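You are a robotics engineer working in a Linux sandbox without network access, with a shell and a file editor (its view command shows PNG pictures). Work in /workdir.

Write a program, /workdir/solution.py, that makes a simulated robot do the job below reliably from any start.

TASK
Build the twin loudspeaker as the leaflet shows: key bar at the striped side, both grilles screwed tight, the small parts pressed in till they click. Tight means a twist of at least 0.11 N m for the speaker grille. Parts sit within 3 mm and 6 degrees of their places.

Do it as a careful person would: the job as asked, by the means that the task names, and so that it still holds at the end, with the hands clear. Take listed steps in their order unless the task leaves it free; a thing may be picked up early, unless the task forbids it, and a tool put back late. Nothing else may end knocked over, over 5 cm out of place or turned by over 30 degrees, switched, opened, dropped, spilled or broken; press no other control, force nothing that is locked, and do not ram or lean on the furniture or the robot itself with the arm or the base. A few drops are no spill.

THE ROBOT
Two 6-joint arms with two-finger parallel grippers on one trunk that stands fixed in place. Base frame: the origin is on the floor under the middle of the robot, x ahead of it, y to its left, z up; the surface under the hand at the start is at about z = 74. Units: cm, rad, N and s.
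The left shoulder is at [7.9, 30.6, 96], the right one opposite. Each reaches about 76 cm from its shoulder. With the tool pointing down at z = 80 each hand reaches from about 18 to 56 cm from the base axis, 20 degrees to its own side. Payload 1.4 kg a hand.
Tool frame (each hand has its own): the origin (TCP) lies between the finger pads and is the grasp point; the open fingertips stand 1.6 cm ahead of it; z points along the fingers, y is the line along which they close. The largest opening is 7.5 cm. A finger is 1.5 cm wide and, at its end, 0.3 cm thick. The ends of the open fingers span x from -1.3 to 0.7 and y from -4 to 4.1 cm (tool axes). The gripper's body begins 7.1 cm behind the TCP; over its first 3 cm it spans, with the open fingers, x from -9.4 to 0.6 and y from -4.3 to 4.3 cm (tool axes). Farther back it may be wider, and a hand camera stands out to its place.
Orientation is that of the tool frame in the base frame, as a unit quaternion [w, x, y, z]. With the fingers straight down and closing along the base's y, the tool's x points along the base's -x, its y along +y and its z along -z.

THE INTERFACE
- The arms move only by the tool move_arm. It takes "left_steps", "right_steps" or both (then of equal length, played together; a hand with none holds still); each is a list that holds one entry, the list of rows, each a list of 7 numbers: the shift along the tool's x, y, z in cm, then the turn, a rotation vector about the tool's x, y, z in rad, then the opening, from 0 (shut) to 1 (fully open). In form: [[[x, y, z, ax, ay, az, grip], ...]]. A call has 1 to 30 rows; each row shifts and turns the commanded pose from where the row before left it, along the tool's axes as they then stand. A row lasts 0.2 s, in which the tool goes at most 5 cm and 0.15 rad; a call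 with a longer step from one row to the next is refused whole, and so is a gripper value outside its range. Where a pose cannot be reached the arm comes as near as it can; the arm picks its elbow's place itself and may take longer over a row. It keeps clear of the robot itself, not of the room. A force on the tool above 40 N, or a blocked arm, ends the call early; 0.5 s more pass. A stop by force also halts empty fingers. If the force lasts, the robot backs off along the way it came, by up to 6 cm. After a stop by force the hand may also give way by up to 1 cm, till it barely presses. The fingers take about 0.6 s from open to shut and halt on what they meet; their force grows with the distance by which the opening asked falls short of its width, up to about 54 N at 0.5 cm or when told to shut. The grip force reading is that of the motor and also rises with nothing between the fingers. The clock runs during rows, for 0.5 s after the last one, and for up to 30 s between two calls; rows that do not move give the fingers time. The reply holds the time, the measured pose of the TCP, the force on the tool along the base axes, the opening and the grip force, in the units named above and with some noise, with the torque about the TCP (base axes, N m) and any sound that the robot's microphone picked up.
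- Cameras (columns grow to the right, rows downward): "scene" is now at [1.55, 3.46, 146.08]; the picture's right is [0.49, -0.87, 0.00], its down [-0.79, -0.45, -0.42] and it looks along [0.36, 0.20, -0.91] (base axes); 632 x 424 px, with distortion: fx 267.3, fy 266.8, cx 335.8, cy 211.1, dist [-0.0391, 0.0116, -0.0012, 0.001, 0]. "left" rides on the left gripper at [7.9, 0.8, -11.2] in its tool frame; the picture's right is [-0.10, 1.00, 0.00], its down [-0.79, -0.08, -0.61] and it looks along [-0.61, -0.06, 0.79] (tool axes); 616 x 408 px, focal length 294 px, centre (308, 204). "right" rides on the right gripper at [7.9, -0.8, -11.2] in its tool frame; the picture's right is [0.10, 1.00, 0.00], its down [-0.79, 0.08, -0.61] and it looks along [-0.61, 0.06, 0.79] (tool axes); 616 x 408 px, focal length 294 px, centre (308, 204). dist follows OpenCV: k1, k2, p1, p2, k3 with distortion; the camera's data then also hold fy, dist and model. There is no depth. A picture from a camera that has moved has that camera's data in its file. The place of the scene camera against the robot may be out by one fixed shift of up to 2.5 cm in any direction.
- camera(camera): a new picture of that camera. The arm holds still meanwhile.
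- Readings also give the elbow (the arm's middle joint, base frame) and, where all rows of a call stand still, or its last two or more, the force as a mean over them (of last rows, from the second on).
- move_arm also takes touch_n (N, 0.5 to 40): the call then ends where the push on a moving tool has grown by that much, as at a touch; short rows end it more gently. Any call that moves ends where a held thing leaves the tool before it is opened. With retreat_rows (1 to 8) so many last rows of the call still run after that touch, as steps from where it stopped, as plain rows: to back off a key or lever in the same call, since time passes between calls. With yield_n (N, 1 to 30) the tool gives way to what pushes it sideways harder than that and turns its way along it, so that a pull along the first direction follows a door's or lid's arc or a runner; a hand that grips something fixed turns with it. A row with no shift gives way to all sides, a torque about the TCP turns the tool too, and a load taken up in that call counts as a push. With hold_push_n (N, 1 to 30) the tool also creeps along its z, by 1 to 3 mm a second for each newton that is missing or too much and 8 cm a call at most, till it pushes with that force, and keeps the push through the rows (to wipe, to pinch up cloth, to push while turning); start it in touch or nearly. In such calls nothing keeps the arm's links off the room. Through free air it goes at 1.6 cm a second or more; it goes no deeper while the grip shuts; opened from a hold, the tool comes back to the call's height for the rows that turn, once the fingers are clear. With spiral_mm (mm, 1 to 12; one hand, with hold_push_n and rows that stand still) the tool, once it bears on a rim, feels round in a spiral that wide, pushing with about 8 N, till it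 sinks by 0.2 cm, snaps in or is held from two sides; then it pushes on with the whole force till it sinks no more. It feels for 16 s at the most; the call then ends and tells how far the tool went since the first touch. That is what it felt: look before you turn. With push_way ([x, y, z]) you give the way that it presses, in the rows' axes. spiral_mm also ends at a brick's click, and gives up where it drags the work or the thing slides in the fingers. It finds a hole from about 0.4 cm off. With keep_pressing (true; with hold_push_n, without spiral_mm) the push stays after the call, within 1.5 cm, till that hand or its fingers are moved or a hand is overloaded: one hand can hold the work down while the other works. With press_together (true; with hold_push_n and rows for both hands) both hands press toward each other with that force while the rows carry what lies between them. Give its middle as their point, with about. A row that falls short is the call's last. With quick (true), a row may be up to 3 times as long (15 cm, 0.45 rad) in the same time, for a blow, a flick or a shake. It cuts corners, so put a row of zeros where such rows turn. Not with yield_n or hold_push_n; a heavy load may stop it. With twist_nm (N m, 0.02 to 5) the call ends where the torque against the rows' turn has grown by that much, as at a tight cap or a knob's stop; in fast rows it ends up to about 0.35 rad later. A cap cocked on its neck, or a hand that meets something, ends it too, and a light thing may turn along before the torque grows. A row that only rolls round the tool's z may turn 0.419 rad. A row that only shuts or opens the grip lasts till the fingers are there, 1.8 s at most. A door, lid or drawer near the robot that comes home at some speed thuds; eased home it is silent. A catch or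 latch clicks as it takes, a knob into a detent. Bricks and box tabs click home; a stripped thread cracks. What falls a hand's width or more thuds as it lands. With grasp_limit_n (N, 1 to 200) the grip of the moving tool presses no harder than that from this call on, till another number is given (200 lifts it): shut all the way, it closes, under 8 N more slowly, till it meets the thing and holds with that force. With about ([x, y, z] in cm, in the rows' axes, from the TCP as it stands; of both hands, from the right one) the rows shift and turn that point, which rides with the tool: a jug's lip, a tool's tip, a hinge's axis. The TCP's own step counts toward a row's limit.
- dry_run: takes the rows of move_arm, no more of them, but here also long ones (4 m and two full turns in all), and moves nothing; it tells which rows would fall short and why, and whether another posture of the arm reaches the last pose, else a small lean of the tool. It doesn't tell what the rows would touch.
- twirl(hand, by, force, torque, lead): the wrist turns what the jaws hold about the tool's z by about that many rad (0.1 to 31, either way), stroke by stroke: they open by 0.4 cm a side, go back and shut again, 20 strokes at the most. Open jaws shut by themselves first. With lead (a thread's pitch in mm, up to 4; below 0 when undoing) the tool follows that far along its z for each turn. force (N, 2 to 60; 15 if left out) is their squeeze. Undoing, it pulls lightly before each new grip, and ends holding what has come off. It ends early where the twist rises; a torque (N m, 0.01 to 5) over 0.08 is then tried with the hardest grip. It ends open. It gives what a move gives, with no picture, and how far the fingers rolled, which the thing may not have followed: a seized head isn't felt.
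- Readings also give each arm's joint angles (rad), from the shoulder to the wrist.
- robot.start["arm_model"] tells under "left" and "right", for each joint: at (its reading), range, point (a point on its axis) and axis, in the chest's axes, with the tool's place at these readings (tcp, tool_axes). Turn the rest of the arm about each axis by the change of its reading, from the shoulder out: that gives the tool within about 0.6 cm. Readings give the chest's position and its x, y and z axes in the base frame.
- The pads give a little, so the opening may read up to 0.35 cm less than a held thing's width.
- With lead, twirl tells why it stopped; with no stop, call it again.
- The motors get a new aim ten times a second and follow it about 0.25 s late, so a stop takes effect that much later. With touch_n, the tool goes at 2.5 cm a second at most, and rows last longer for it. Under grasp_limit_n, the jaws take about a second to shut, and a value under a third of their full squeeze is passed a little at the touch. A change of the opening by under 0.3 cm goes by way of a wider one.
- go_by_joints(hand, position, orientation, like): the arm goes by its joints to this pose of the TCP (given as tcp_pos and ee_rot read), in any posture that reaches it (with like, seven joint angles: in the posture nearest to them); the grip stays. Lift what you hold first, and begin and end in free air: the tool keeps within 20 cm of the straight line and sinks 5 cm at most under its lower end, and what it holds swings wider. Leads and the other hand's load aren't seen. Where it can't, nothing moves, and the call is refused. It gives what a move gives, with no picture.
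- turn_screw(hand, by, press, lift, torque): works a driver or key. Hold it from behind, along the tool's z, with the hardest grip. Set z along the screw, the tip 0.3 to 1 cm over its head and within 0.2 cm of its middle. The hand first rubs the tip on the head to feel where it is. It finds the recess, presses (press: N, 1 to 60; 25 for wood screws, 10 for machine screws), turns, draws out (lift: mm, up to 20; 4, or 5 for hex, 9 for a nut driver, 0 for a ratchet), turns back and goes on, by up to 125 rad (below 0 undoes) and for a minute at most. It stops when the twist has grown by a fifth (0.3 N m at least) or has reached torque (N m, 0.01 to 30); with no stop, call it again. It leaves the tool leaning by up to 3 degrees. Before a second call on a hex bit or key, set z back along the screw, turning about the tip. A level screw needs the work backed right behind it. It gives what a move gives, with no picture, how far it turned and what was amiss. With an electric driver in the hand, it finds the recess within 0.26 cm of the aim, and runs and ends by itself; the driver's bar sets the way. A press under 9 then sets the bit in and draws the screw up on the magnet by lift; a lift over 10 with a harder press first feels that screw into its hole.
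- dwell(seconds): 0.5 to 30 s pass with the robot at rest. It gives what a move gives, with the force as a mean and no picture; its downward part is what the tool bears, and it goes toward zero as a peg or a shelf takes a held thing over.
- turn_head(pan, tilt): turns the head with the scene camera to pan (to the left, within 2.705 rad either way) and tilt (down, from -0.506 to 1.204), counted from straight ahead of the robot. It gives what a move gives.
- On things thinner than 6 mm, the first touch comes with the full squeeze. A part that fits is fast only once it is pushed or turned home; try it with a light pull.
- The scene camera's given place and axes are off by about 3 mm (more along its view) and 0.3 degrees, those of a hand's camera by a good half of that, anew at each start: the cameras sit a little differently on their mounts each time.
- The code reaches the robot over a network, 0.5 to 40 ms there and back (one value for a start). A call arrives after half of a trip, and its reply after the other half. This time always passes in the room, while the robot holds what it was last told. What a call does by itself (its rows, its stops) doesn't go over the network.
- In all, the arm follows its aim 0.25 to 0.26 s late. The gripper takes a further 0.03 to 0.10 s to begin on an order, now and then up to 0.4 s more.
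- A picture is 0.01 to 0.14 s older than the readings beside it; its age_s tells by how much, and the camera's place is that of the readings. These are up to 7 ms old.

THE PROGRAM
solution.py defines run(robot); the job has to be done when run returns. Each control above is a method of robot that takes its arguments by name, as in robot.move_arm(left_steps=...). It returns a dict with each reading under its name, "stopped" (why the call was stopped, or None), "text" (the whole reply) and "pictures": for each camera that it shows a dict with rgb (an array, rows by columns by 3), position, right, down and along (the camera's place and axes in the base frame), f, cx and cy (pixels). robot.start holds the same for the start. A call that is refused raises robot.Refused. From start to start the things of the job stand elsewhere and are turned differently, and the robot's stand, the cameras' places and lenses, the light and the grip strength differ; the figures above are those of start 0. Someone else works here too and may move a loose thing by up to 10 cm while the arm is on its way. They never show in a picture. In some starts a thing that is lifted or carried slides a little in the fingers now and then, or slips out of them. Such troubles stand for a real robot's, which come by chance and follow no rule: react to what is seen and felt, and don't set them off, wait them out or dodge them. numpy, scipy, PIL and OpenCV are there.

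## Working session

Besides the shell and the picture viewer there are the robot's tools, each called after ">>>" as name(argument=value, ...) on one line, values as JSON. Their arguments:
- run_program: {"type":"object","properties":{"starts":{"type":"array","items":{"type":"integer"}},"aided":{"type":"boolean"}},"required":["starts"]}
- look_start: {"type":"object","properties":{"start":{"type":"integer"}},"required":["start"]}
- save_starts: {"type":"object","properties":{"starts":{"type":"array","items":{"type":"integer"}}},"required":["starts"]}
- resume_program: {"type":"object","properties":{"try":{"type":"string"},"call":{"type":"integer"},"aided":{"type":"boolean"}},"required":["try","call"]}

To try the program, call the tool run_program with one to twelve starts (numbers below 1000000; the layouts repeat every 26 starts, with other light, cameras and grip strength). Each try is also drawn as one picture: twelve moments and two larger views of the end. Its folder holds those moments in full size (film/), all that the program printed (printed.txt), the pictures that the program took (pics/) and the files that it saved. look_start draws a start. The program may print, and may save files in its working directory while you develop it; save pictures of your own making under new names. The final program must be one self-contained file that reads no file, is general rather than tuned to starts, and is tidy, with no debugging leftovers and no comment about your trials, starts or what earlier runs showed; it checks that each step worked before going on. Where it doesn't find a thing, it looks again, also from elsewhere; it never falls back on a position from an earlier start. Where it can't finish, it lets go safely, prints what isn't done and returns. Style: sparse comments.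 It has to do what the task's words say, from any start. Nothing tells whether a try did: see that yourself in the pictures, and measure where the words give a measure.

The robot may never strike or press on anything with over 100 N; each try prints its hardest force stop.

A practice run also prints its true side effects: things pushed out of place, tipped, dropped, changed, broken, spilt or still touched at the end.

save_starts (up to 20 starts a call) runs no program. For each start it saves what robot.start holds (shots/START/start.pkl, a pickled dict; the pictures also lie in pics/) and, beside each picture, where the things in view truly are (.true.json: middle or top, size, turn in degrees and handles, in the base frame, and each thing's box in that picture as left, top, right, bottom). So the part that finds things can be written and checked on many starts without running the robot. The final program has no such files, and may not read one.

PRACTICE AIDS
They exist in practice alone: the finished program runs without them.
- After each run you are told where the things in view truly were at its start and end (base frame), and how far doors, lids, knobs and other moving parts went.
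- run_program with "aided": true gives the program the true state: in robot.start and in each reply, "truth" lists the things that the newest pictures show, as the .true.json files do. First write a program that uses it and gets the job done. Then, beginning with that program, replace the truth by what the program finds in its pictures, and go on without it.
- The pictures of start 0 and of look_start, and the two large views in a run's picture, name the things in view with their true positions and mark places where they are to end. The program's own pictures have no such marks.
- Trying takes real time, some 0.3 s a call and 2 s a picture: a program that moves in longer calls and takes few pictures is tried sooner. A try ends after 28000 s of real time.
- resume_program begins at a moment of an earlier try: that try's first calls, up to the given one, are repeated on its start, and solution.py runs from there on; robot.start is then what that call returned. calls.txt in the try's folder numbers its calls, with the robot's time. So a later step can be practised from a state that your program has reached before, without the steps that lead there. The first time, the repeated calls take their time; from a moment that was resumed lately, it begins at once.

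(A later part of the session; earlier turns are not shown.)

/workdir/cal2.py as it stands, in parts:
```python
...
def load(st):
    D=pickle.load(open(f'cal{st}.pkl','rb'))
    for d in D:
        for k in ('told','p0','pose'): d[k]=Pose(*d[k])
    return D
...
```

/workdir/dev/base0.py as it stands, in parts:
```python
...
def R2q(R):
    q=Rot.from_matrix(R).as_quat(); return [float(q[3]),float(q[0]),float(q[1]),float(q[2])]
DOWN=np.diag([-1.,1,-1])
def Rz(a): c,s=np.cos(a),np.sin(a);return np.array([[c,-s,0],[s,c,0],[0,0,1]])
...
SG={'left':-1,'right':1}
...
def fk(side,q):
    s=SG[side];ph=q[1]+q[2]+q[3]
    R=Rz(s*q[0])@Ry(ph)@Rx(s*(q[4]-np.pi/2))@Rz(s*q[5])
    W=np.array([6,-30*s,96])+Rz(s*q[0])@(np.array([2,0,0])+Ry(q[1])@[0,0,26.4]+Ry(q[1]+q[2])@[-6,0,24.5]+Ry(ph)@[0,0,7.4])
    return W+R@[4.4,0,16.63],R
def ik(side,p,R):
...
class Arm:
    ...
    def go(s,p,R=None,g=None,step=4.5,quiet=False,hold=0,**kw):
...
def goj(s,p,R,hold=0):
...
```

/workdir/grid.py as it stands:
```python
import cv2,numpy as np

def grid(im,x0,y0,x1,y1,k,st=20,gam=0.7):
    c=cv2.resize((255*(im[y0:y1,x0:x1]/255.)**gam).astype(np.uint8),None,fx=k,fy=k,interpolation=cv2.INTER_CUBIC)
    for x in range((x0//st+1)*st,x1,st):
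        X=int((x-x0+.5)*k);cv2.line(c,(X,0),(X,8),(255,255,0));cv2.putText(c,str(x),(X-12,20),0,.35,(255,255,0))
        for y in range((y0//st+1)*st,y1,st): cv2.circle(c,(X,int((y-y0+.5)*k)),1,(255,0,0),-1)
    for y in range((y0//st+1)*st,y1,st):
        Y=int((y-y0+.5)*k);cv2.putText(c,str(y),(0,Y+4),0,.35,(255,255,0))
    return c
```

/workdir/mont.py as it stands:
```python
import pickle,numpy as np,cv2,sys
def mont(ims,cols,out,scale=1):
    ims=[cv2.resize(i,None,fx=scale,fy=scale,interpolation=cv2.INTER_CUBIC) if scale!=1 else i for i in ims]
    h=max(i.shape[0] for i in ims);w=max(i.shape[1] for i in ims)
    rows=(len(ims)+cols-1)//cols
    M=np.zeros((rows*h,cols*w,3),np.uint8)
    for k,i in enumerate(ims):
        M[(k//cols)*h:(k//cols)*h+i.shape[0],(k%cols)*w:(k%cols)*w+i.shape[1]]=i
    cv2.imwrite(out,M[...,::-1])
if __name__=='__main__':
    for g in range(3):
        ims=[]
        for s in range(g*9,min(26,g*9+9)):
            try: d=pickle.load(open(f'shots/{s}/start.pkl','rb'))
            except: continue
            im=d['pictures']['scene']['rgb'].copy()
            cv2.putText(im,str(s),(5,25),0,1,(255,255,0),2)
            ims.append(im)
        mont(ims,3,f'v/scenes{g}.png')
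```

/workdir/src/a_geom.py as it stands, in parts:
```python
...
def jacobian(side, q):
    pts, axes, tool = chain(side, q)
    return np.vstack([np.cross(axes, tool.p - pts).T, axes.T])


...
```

View /workdir/v/a.png

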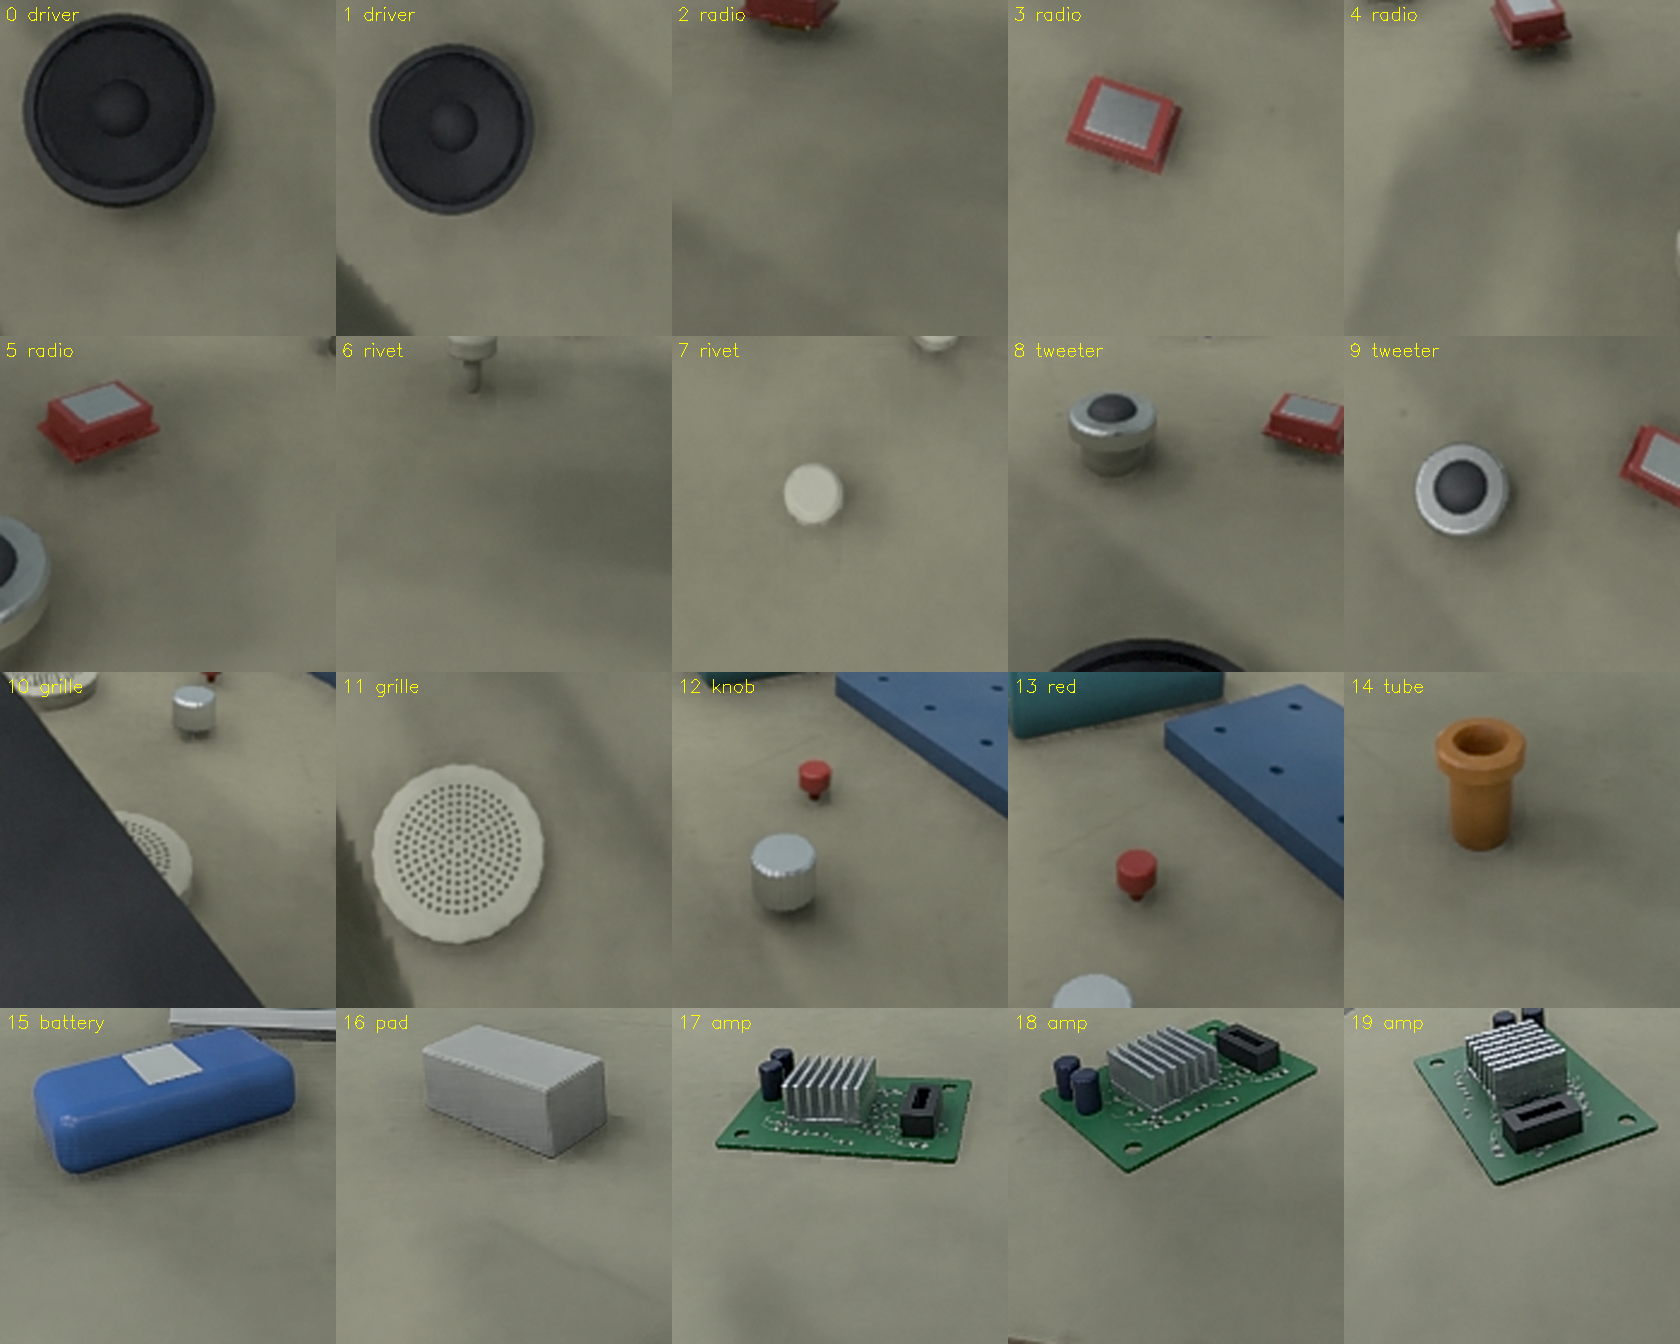

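```bash
cd /workdir; cat dev/base0.py > solution.py; cat >> solution.py <<'E'
def run(robot):
    A={s:Arm(robot,s) for s in SG}
    T={t['name']:t for t in robot.start['truth']}
    a=A['right'];log=[]
    a.goj([36,-5,86],Rz(.5)@DOWN)
    a.go([36,-5,82])
    print({k:v for k,v in a.last.items() if k.startswith('right')})
    q=ik('right',a.p,a.R)
    for j in range(6):
        st=np.radians([.05,.15,.08,.06,.06,.1][j])
        for sg,n in((1,14),(-1,22),(1,8)):
            for i in range(n):
                q=q.copy();q[j]+=sg*st
                a.go(*fk('right',q),quiet=True)
                log.append((j,q,{k:v for k,v in a.last.items() if k.startswith('right') or k=='clock'}))
    pickle.dump(log,open('out.pkl','wb'))
    for p in ([36,-8,84],[38,-5,82],[36,-5,82],[36,-5,82]):
        r=robot.go_by_joints(hand='right',position=p,orientation=R2q(Rz(.5)@DOWN))
        print(r['clock'],r['right_tcp_pos'],p,r['text'][-150:])
    a.p,a.R=np.array(p,float),Rz(.5)@DOWN
    a.goj([30,-30,95],DOWN)
    a=A['left'];c=T['speaker case'];yaw=np.radians(c['yaw']+90)
    print(c)
    P=np.array(c['centre'])+Rz(yaw)@[0,-5.7,0]
    R=Rz(yaw-np.pi/2)@DOWN
    a.goj([P[0],P[1],86],R)
    a.go([P[0],P[1],86],g=.5)
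    a.go([P[0],P[1],78.5],step=1.5)
    robot.camera(camera='left')
    a.go(a.p,g=0,hold=3);print(a.last['text'])
    a.go(a.p+[0,0,5],step=1,hold=3);print(a.last['text'])
    robot.camera(camera='left');robot.camera(camera='scene')
    a.go(a.p+[-2,7,0],Rz(.6)@R,step=1,hold=3)
    a.go(a.p-[0,0,5],step=1,hold=3)
    a.go(a.p,g=.5,hold=3)
    a.go(a.p+[0,0,10])
    robot.camera(camera='scene')
E
```

```text
(no output)
```

>>> run_program(starts=[0], aided=true)

```text
start 0: the program ran to its end; ended at 212 s after 284 calls; force stops 0; side effects: none; picture: runs/009_start0/film.png
truly, at the start (base frame, cm): speaker case middle [40.6, 34.0, 76.5], turned -96.0 degrees; battery pack middle [52.7, 60.6, 74.9], turned -41.0 degrees; damping pad middle [45.1, 79.4, 75.0], turned 91.0 degrees; damping pad middle [23.9, 61.8, 75.0], turned 82.0 degrees; baffle plate middle [37.0, 60.2, 74.7], turned -93.0 degrees; speaker driver middle [23.2, -14.0, 75.5], turned 56.0 degrees; speaker driver middle [57.3, 17.3, 75.5], turned 113.0 degrees; radio module middle [35.6, -8.2, 74.7], turned -161.0 degrees; push rivet middle [39.2, -17.8, 75.0], turned -170.0 degrees; push rivet middle [44.7, -19.2, 75.0], turned -59.0 degrees; push rivet middle [54.2, 38.9, 75.0], turned -178.0 degrees; speaker grille middle [24.8, 15.2, 74.6], turned 76.0 degrees; speaker grille middle [21.4, -1.1, 74.6], turned 123.0 degrees; tweeter middle [30.5, -4.5, 75.1], turned -110.0 degrees; bass tube middle [61.5, 2.6, 75.7], turned 39.0 degrees; red button middle [33.6, 11.8, 74.8], turned -48.0 degrees
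truly, at the end (base frame, cm): speaker case middle [40.6, 34.0, 76.5], turned -96.0 degrees; battery pack middle [52.7, 60.6, 74.9], turned -41.0 degrees; amplifier board middle [21.5, 78.9, 74.7], turned 142.0 degrees; baffle plate middle [37.0, 60.2, 74.7], turned -93.0 degrees; speaker driver middle [23.2, -14.0, 75.5], turned 56.0 degrees; speaker driver middle [57.3, 17.3, 75.5], turned 113.0 degrees; radio module middle [35.6, -8.2, 74.7], turned -161.0 degrees; push rivet middle [39.2, -17.8, 75.0], turned -170.0 degrees; push rivet middle [44.7, -19.2, 75.0], turned -59.0 degrees; push rivet middle [65.5, 17.8, 75.0], turned 109.0 degrees; speaker grille middle [24.8, 15.2, 74.6], turned 76.0 degrees; speaker grille middle [21.4, -1.1, 74.6], turned 123.0 degrees; tweeter middle [30.5, -4.5, 75.1], turned -110.0 degrees; bass tube middle [61.5, 2.6, 75.7], turned 39.0 degrees; white button middle [55.0, -2.7, 74.8], turned -144.0 degrees; yellow button middle [30.2, 28.5, 74.8], turned -57.0 degrees
0.9] dq [-0.19 -0.56 -0.19  0.31  0.01  0.19] []
clock: 202.9
left_tcp_pos: [40.12, 28.43, 78.83]
left_ee_rot: [0.002, 0.741, 0.672, 0.002]
left_force: [-1.1, 0.3, 0.9]
left_mean force: [-1.2, 0.75, 1.38]
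left_ft_torque: [-0.04, 0.0, 0.03]
left_gripper_width: 0.0
left_gripper_force: 42.0
left_joint angles: [0.175, 0.504, 0.0, 2.005, 0.625, 1.571, -1.494]
left_elbow: [20.27, 27.36, 119.09]
right_tcp_pos: [30.24, -29.95, 94.85]
right_ee_rot: [-0.001, 0.001, 1.0, -0.002]
right_force: [2.9, 0.2, 0.4]
right_mean force: [2.86, 0.38, 0.42]
right_ft_torque: [-0.05, -0.01, -0.02]
right_gripper_width: 7.5
right_gripper_force: 0.1
right_joint angles: [0.002, 0.065, 0.0, 1.883, 1.196, 1.574, 0.003]
right_elbow: [9.7, -29.87, 122.27]
left joints allow a turn about the tool's z of: [0.524, -3.665]
chest position: [0.0, -0.01, 96.01]
chest axes: [[1.0, 0.0, 0.0], [0.0, 1.0, 0.0], [0.0, 0.0, 1.0]]
head pan, tilt: [0.511, 1.141]
left to [40.   28.33 83.5 ] err [-0.22  0.09 -0.6 ] [0.22 1.12 0.32] None F [-0.4, 0.6, -0.4] dq [-0.13  1.09 -0.03  0.06  0.01  0.19] []
clock: 205.0
left_tcp_pos: [39.78, 28.42, 82.9]
left_ee_rot: [-0.008, 0.741, 0.671, -0.006]
left_force: [-0.4, 0.6, -0.4]
left_mean force: [0.37, 0.55, -2.75]
left_ft_torque: [0.0, 0.01, 0.01]
left_gripper_width: 0.0
left_gripper_force: 41.7
left_joint angles: [0.176, 0.421, 0.0, 1.939, 0.801, 1.571, -1.494]
left_elbow: [18.69, 27.93, 120.09]
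right_tcp_pos: [30.24, -29.95, 94.85]
right_ee_rot: [-0.001, 0.001, 1.0, -0.002]
right_force: [3.5, -0.3, -0.3]
right_mean force: [2.87, 0.39, 0.42]
right_ft_torque: [0.01, -0.03, 0.0]
right_gripper_width: 7.5
right_gripper_force: 0.1
right_joint angles: [0.002, 0.065, 0.0, 1.883, 1.196, 1.574, 0.003]
right_elbow: [9.7, -29.87, 122.27]
left joints allow a turn about the tool's z of: [0.524, -3.665]
chest position: [0.0, -0.01, 96.01]
chest axes: [[1.0, 0.0, 0.0], [0.0, 1.0, 0.0], [0.0, 0.0, 1.0]]
head pan, tilt: [0.511, 1.141]
left to [38.   35.33 83.5 ] err [-0.12 -0.15 -0.15] [ 0.18  0.3  -0.23] None F [0.3, -0.5, 0.0] dq [ 0.33  0.21  0.31 -0.09  0.18  0.08] []
left to [38.   35.33 78.5 ] err [ 0.23 -0.15  0.42] [ 0.26 -0.69 -0.07] None F [-0.3, 0.0, 1.0] dq [ 0.33 -0.68 -0.07  0.04  0.18  0.19] []
left to [38.   35.33 78.5 ] err [ 0.22 -0.11  0.39] [ 0.1  -0.73 -0.13] None F [0.5, 0.0, 1.0] dq [ 0.27 -0.68  0.04 -0.02  0.13  0.08] []
left to [38.   35.33 88.5 ] err [-0.3   0.08 -0.46] [0.2  0.55 0.03] None F [-1.6, -1.7, -2.8] dq [-0.07  0.17  0.87 -0.56  0.13 -0.15] []
```

```bash
cd /workdir; head -c 2500 runs/009_start0/printed.txt; ls runs/009_start0/pics; python - <<'E'
from lib import *
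import glob
fs=sorted(glob.glob('runs/009_start0/pics/*.png'));print(fs)
mont([cv2.imread(f)[...,::-1] for f in fs[-4:]],2,'v/a.png')
E
```

```text
right to [36. -5. 82.] err [-0.14  0.05  0.18] [ 0.45 -0.36 -0.16] None F [-0.6, 0.0, 2.3] dq [ 0.11 -0.82  0.93 -0.6  -0.1   0.28] []
{'right_tcp_pos': [35.86, -4.95, 82.18], 'right_ee_rot': [0.004, -0.246, 0.969, 0.003], 'right_force': [-0.6, 0.0, 2.3], 'right_ft_torque': [-0.03, 0.09, -0.02], 'right_gripper_width': 7.5, 'right_gripper_force': 0.0, 'right_joint angles': [0.677, 0.733, 0.0, 1.459, 0.941, 1.569, 0.18], 'right_elbow': [21.32, -17.53, 115.72], "right joints allow a turn about the tool's z of": [1.92, -2.269]}
191.6 [36.04, -7.82, 83.63] [36, -8, 84] 94, -19.06, 116.84]
chest position: [0.0, -0.01, 96.01]
chest axes: [[1.0, 0.0, 0.0], [0.0, 1.0, 0.0], [0.0, 0.0, 1.0]]
head pan, tilt: [0.511, 1.141]
192.4 [38.19, -5.15, 82.36] [38, -5, 82] .79, -17.76, 114.6]
chest position: [0.0, -0.01, 96.01]
chest axes: [[1.0, 0.0, 0.0], [0.0, 1.0, 0.0], [0.0, 0.0, 1.0]]
head pan, tilt: [0.511, 1.141]
193.2 [35.88, -5.25, 81.47] [36, -5, 82] 04, -17.25, 114.91]
chest position: [0.0, -0.01, 96.01]
chest axes: [[1.0, 0.0, 0.0], [0.0, 1.0, 0.0], [0.0, 0.0, 1.0]]
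head pan, tilt: [0.511, 1.141]
193.9 [35.86, -5.27, 81.46] [36, -5, 82] 04, -17.25, 114.91]
chest position: [0.0, -0.01, 96.01]
chest axes: [[1.0, 0.0, 0.0], [0.0, 1.0, 0.0], [0.0, 0.0, 1.0]]
head pan, tilt: [0.511, 1.141]
{'name': 'speaker case', 'centre': [40.6, 34.0, 76.5], 'size': [22.6, 11.6, 5.0], 'yaw': -96.0, 'tilt': 0, 'foot_top_z': [74.0, 79.0]}
left to [40.   28.33 86.  ] err [-0.17  0.23  0.22] [0.   0.   0.57] None F [-3.1, 0.3, 1.1] dq [-0.3  -0.5   0.15  0.37  0.01  0.19] []
left to [40.   28.33 78.5 ] err [0.14 0.1  0.38] [-0.19 -0.48  0.49] None F [-0.4, 0.3, 1.6] dq [-0.19 -0.61 -0.19  0.31  0.01  0.3 ] []
left to [40.   28.33 78.5 ] err [0.12 0.1  0.33] [-0.02 -0.32  0.41] None F [-1.1, 0.3, 0.9] dq [-0.19 -0.56 -0.19  0.31  0.01  0.19] []
clock: 202.9
left_tcp_pos: [40.12, 28.43, 78.83]
left_ee_rot: [0.002, 0.741, 0.672, 0.002]
left_force: [-1.1, 0.3, 0.9]
left_mean force: [-1.2, 0.75, 1.38]
left_ft_torque: [-0.04, 0.0, 0.03]
left_gripper_width: 0.0
left_gripper_force: 42.0
left_joint angles: [0.175, 0.504, 0.0, 2.005, 0.625, 1.571, -1.494]
left_elbow: [20.27, 27.36, 119.09]
right_tcp_pos: [30.24, -29.95, 94.85]
right_ee_rot: [-0.001, 0.001, 1.0, -0.002]
right_force: [2.9, 0.2, 0.4]
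right_mean force: [2.86, 0.38, 0.42]
right_ft_torque: [-0.05, -0.01, -0.02]
right_gripper_width: 7.5
right_gripper_force: 0.1
right_joint angles: [0.002, 0.065, 0.0, 1.883, 1.196, 1.574, 0.003]
right_elb000_left.json
000_left.png
000_right.json
000_right.png
000_scene.json
000_scene.png
305_left.json
305_left.png
309_left.json
309_left.png
310_scene.json
310_scene.png
315_scene.json
315_scene.png
['runs/009_start0/pics/000_left.png', 'runs/009_start0/pics/000_right.png', 'runs/009_start0/pics/000_scene.png', 'runs/009_start0/pics/305_left.png', 'runs/009_start0/pics/309_left.png', 'runs/009_start0/pics/310_scene.png', 'runs/009_start0/pics/315_scene.png']
```

View /workdir/v/a.png

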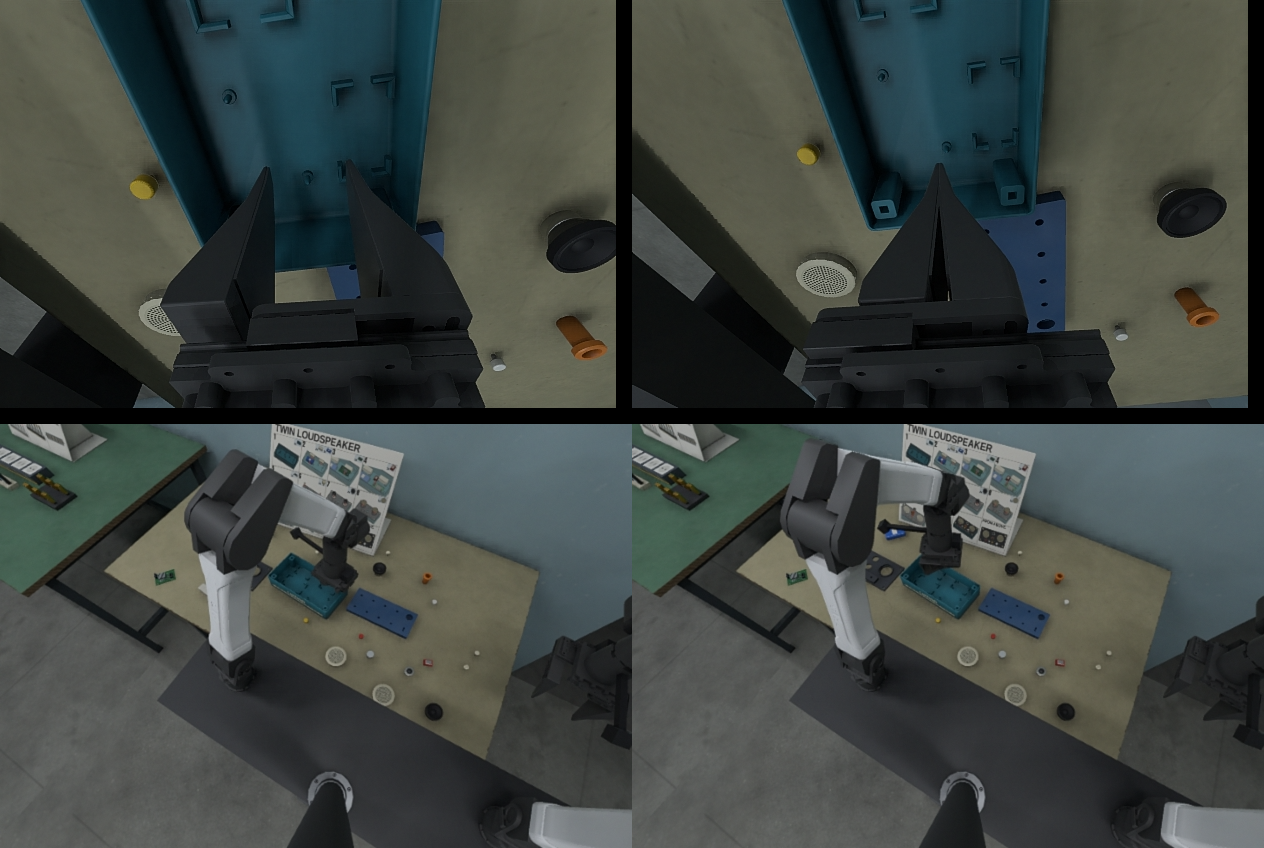

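```bash
cd /workdir; cat > t1.py <<'E'
from lib import *
L=pickle.load(open('runs/009_start0/out.pkl','rb'))
def refine(r):
    q=np.delete(r['right_joint angles'],2);p=np.array(r['right_tcp_pos'])
    J=jacobian('right',q)[:3];S=np.eye(6)*(.0003**2)
    return q+S@J.T@np.linalg.solve(J@S@J.T+np.eye(3)*.004**2,p-fk('right',q).p)
for j in range(6):
    rows=[(l[1],refine(l[2]),l[2]) for l in L if l[0]==j]
    c=np.degrees([r[0][j] for r in rows]);q=np.degrees([r[1][j] for r in rows])
    print('J',j+1);print(' cmd',c-c[0]);print(' q  ',q-c[0])
    print(' others range',np.ptp(np.degrees([r[1] for r in rows]),axis=0))
E
python t1.py
```

```text
J 1
 cmd [ 0.    0.05  0.1   0.15  0.2   0.25  0.3   0.35  0.4   0.45  0.5   0.55  0.6   0.65  0.6   0.55  0.5   0.45  0.4   0.35  0.3   0.25  0.2   0.15  0.1   0.05  0.   -0.05
 -0.1  -0.15 -0.2  -0.25 -0.3  -0.35 -0.4  -0.45 -0.4  -0.35 -0.3  -0.25 -0.2  -0.15 -0.1  -0.05]
 q   [ 0.06  0.08  0.08  0.13  0.18  0.19  0.21  0.25  0.27  0.26  0.25  0.26  0.26  0.32  0.3   0.3   0.3   0.3   0.31  0.31  0.26  0.26  0.18  0.04  0.13  0.05 -0.02 -0.05
 -0.04 -0.04 -0.04 -0.05 -0.2  -0.31 -0.31 -0.4  -0.33 -0.38 -0.32 -0.3  -0.23 -0.23 -0.19 -0.22]
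 others range [0.72 0.43 1.   0.74 0.05 0.41]
J 2
 cmd [ 0.    0.15  0.3   0.45  0.6   0.75  0.9   1.05  1.2   1.35  1.5   1.65  1.8   1.95  1.8   1.65  1.5   1.35  1.2   1.05  0.9   0.75  0.6   0.45  0.3   0.15  0.   -0.15
 -0.3  -0.45 -0.6  -0.75 -0.9  -1.05 -1.2  -1.35 -1.2  -1.05 -0.9  -0.75 -0.6  -0.45 -0.3  -0.15]
 q   [-0.54 -0.54 -0.3  -0.32 -0.2   0.11  0.24  0.25  0.64  0.62  0.62  0.6   1.04  1.05  1.05  1.03  1.04  1.07  1.05  1.06  1.07  1.02  1.01  0.96  0.97  0.96  0.54  0.52
  0.5   0.44  0.02 -0.01 -0.08 -0.12 -0.15 -0.14 -0.15 -0.2  -0.19 -0.27 -0.26 -0.26 -0.25 -0.19]
 others range [0.29 1.61 1.31 0.88 0.26 0.02]
J 3
 cmd [ 0.    0.08  0.16  0.24  0.32  0.4   0.48  0.56  0.64  0.72  0.8   0.88  0.96  1.04  0.96  0.88  0.8   0.72  0.64  0.56  0.48  0.4   0.32  0.24  0.16  0.08  0.   -0.08
 -0.16 -0.24 -0.32 -0.4  -0.48 -0.56 -0.64 -0.72 -0.64 -0.56 -0.48 -0.4  -0.32 -0.24 -0.16 -0.08]
 q   [ 0.17  0.21  0.58  0.59  0.63  0.63  0.71  1.07  1.08  1.06  1.02  1.15  1.42  1.41  1.42  1.39  1.38  1.15  1.15  1.18  1.18  1.08  0.95  0.68  0.67  0.49  0.24  0.05
  0.13  0.15  0.14  0.07 -0.1  -0.45 -0.63 -0.74 -0.74 -0.74 -0.74 -0.75 -0.24 -0.23 -0.06 -0.03]
 others range [0.2  0.12 2.17 0.64 0.14 0.01]
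J 4
 cmd [ 0.    0.06  0.12  0.18  0.24  0.3   0.36  0.42  0.48  0.54  0.6   0.66  0.72  0.78  0.72  0.66  0.6   0.54  0.48  0.42  0.36  0.3   0.24  0.18  0.12  0.06  0.   -0.06
 -0.12 -0.18 -0.24 -0.3  -0.36 -0.42 -0.48 -0.54 -0.48 -0.42 -0.36 -0.3  -0.24 -0.18 -0.12 -0.06]
 q   [ 0.04  0.04  0.03  0.03 -0.18 -0.1  -0.09 -0.09 -0.08 -0.09 -0.09  0.41  0.51  0.49  0.53  0.53  0.53  0.53  0.51  0.44  0.44  0.46  0.46  0.31  0.38  0.38  0.38  0.08
  0.08  0.08  0.08  0.08 -0.3  -0.35 -0.3  -0.29 -0.35 -0.35 -0.35 -0.26 -0.27 -0.27 -0.27 -0.27]
 others range [0.17 0.09 0.97 0.88 0.13 0.01]
J 5
 cmd [ 0.    0.06  0.12  0.18  0.24  0.3   0.36  0.42  0.48  0.54  0.6   0.66  0.72  0.78  0.72  0.66  0.6   0.54  0.48  0.42  0.36  0.3   0.24  0.18  0.12  0.06  0.   -0.06
 -0.12 -0.18 -0.24 -0.3  -0.36 -0.42 -0.48 -0.54 -0.48 -0.42 -0.36 -0.3  -0.24 -0.18 -0.12 -0.06]
 q   [-0.04 -0.05 -0.07  0.11  0.11  0.11  0.11  0.12  0.12  0.47  0.47  0.47  0.48  0.48  0.48  0.48  0.46  0.46  0.46  0.36  0.35  0.35  0.35  0.35  0.35  0.35  0.07  0.06
  0.06  0.05  0.07  0.07  0.05 -0.27 -0.16 -0.16 -0.16 -0.16 -0.16 -0.18 -0.18 -0.17 -0.15 -0.16]
 others range [0.22 0.06 0.26 0.29 0.74 0.12]
J 6
 cmd [ 0.   0.1  0.2  0.3  0.4  0.5  0.6  0.7  0.8  0.9  1.   1.1  1.2  1.3  1.2  1.1  1.   0.9  0.8  0.7  0.6  0.5  0.4  0.3  0.2  0.1  0.  -0.1 -0.2 -0.3 -0.4 -0.5 -0.6
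 -0.7 -0.8 -0.9 -0.8 -0.7 -0.6 -0.5 -0.4 -0.3 -0.2 -0.1]
 q   [-0.05 -0.05  0.07 -0.05  0.29  0.29  0.29  0.29  0.35  0.47  0.47  0.58  0.58  0.87  0.75  0.75  0.76  0.87  0.87  0.87  0.57  0.57  0.58  0.58  0.29  0.29  0.29  0.07
  0.07  0.07 -0.05 -0.11 -0.11 -0.34 -0.34 -0.62 -0.63 -0.63 -0.63 -0.63 -0.63 -0.63 -0.33 -0.34]
 others range [0.2  0.08 0.21 0.14 0.04 1.5 ]
```

```bash
cd /workdir; cat dev/base0.py > solution.py; cat >> solution.py <<'E'
def run(robot):
    A={s:Arm(robot,s) for s in SG}
    T={t['name']:t for t in robot.start['truth']}
    a=A['right']
    a.goj([30,-30,95],DOWN)
    a=A['left'];c=T['speaker case'];yaw=np.radians(c['yaw'])
    P=np.array(c['centre'])+Rz(yaw)@[0,-5.7,0]
    R=Rz(yaw)@DOWN
    a.goj([P[0],P[1],86],R)
    a.go([P[0],P[1],86],g=.5)
    a.go([P[0],P[1],78],step=1.5)
    robot.camera(camera='left')
    a.go(a.p,g=0,hold=3);print(a.last['left_gripper_width'],a.last['left_gripper_force'])
    a.go(a.p+[0,0,5],step=1,hold=3);print(a.last['left_mean force'])
    robot.camera(camera='left');robot.camera(camera='scene')
    a.go(a.p+[0,7,0],Rz(.6)@R,step=1,hold=3)
    a.go(a.p-[0,0,5],step=1,hold=3)
    a.go(a.p,g=.5,hold=3)
    a.go(a.p+[0,0,10])
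    robot.camera(camera='scene')
E
```

```text
(no output)
```

>>> run_program(starts=[0], aided=true)

```text
start 0: the program ran to its end; ended at 19 s after 14 calls; force stops 0; side effects: none; picture: runs/010_start0/film.png
truly, at the start (base frame, cm): speaker case middle [40.6, 34.0, 76.5], turned -96.0 degrees; battery pack middle [52.7, 60.6, 74.9], turned -41.0 degrees; damping pad middle [45.1, 79.4, 75.0], turned 91.0 degrees; damping pad middle [23.9, 61.8, 75.0], turned 82.0 degrees; baffle plate middle [37.0, 60.2, 74.7], turned -93.0 degrees; speaker driver middle [23.2, -14.0, 75.5], turned 56.0 degrees; speaker driver middle [57.3, 17.3, 75.5], turned 113.0 degrees; radio module middle [35.6, -8.2, 74.7], turned -161.0 degrees; push rivet middle [39.2, -17.8, 75.0], turned -170.0 degrees; push rivet middle [44.7, -19.2, 75.0], turned -59.0 degrees; push rivet middle [54.2, 38.9, 75.0], turned -178.0 degrees; speaker grille middle [24.8, 15.2, 74.6], turned 76.0 degrees; speaker grille middle [21.4, -1.1, 74.6], turned 123.0 degrees; tweeter middle [30.5, -4.5, 75.1], turned -110.0 degrees; bass tube middle [61.5, 2.6, 75.7], turned 39.0 degrees; red button middle [33.6, 11.8, 74.8], turned -48.0 degrees
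truly, at the end (base frame, cm): speaker case middle [40.6, 44.4, 77.1], turned -64.0 degrees; battery pack middle [52.7, 60.6, 74.9], turned -41.0 degrees; amplifier board middle [21.5, 78.9, 74.7], turned 142.0 degrees; baffle plate middle [37.3, 61.0, 74.7], turned -89.0 degrees; speaker driver middle [23.2, -14.0, 75.5], turned 56.0 degrees; speaker driver middle [57.3, 17.3, 75.5], turned 113.0 degrees; radio module middle [35.6, -8.2, 74.7], turned -161.0 degrees; push rivet middle [39.2, -17.8, 75.0], turned -170.0 degrees; push rivet middle [44.7, -19.2, 75.0], turned -59.0 degrees; push rivet middle [65.5, 17.8, 75.0], turned 109.0 degrees; speaker grille middle [24.8, 15.2, 74.6], turned 76.0 degrees; speaker grille middle [21.4, -1.1, 74.6], turned 123.0 degrees; tweeter middle [30.5, -4.5, 75.1], turned -110.0 degrees; bass tube middle [61.5, 2.6, 75.7], turned 39.0 degrees; white button middle [55.0, -2.7, 74.8], turned -144.0 degrees; yellow button middle [30.2, 28.5, 74.8], turned -57.0 degrees
left to [34.93 34.6  86.  ] err [-0.02  0.05 -0.05] [-0.    0.    0.16] None F [0.4, 0.0, 0.7] dq [-0.07  0.03  0.16 -0.06  0.01  0.13] []
left to [34.93 34.6  78.  ] err [0.23 0.08 0.37] [ 0.06 -0.41  0.32] None F [0.0, -0.4, 2.6] dq [-0.13 -0.36 -0.46  0.55  0.01  0.13] []
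left to [34.93 34.6  78.  ] err [-0.18  0.04  0.27] [0.1  0.4  0.49] None F [1.0, 1.5, 3.6] dq [-0.07 -0.47 -0.23  1.01  0.13  0.41] []
0.27 54.1
left to [34.93 34.6  83.  ] err [-1.13  0.04 -0.8 ] [0.04 2.35 0.32] None F [-1.2, -0.9, -5.0] dq [-0.07  0.86  1.17  0.4   0.13  0.24] []
[-1.2, 0.16, -5.12]
left to [34.93 41.6  83.  ] err [-0.66 -0.47 -0.29] [-0.83  1.3  -0.54] None F [-2.7, -1.2, -2.5] dq [ 0.29 -0.05  0.83  0.62 -0.5  -0.31] []
left to [34.93 41.6  78.  ] err [0.25 0.32 0.78] [ 1.51 -0.37  0.13] None F [-0.4, -0.7, 4.4] dq [ 0.17 -0.97 -0.46  0.76  1.27  0.32] []
left to [34.93 41.6  78.  ] err [0.25 0.1  0.49] [ 0.71 -0.16  0.03] None F [0.3, -0.1, 2.0] dq [ 0.29 -0.51 -0.46  0.64  0.58  0.32] []
left to [34.93 41.6  88.  ] err [-0.29 -0.15 -0.51] [0.37 0.85 0.03] None F [0.8, -0.5, -2.8] dq [ 0.4   0.5   0.74 -0.53  0.53  0.43] []
```

```bash
cd /workdir; python - <<'E'
from lib import *
import glob
fs=sorted(glob.glob('runs/010_start0/pics/*.png'));print(fs)
mont([cv2.imread(f)[...,::-1] for f in fs[-4:]],2,'v/a.png')
E
```

```text
['runs/010_start0/pics/000_left.png', 'runs/010_start0/pics/000_right.png', 'runs/010_start0/pics/000_scene.png', 'runs/010_start0/pics/006_left.png', 'runs/010_start0/pics/010_left.png', 'runs/010_start0/pics/011_scene.png', 'runs/010_start0/pics/017_scene.png']
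```

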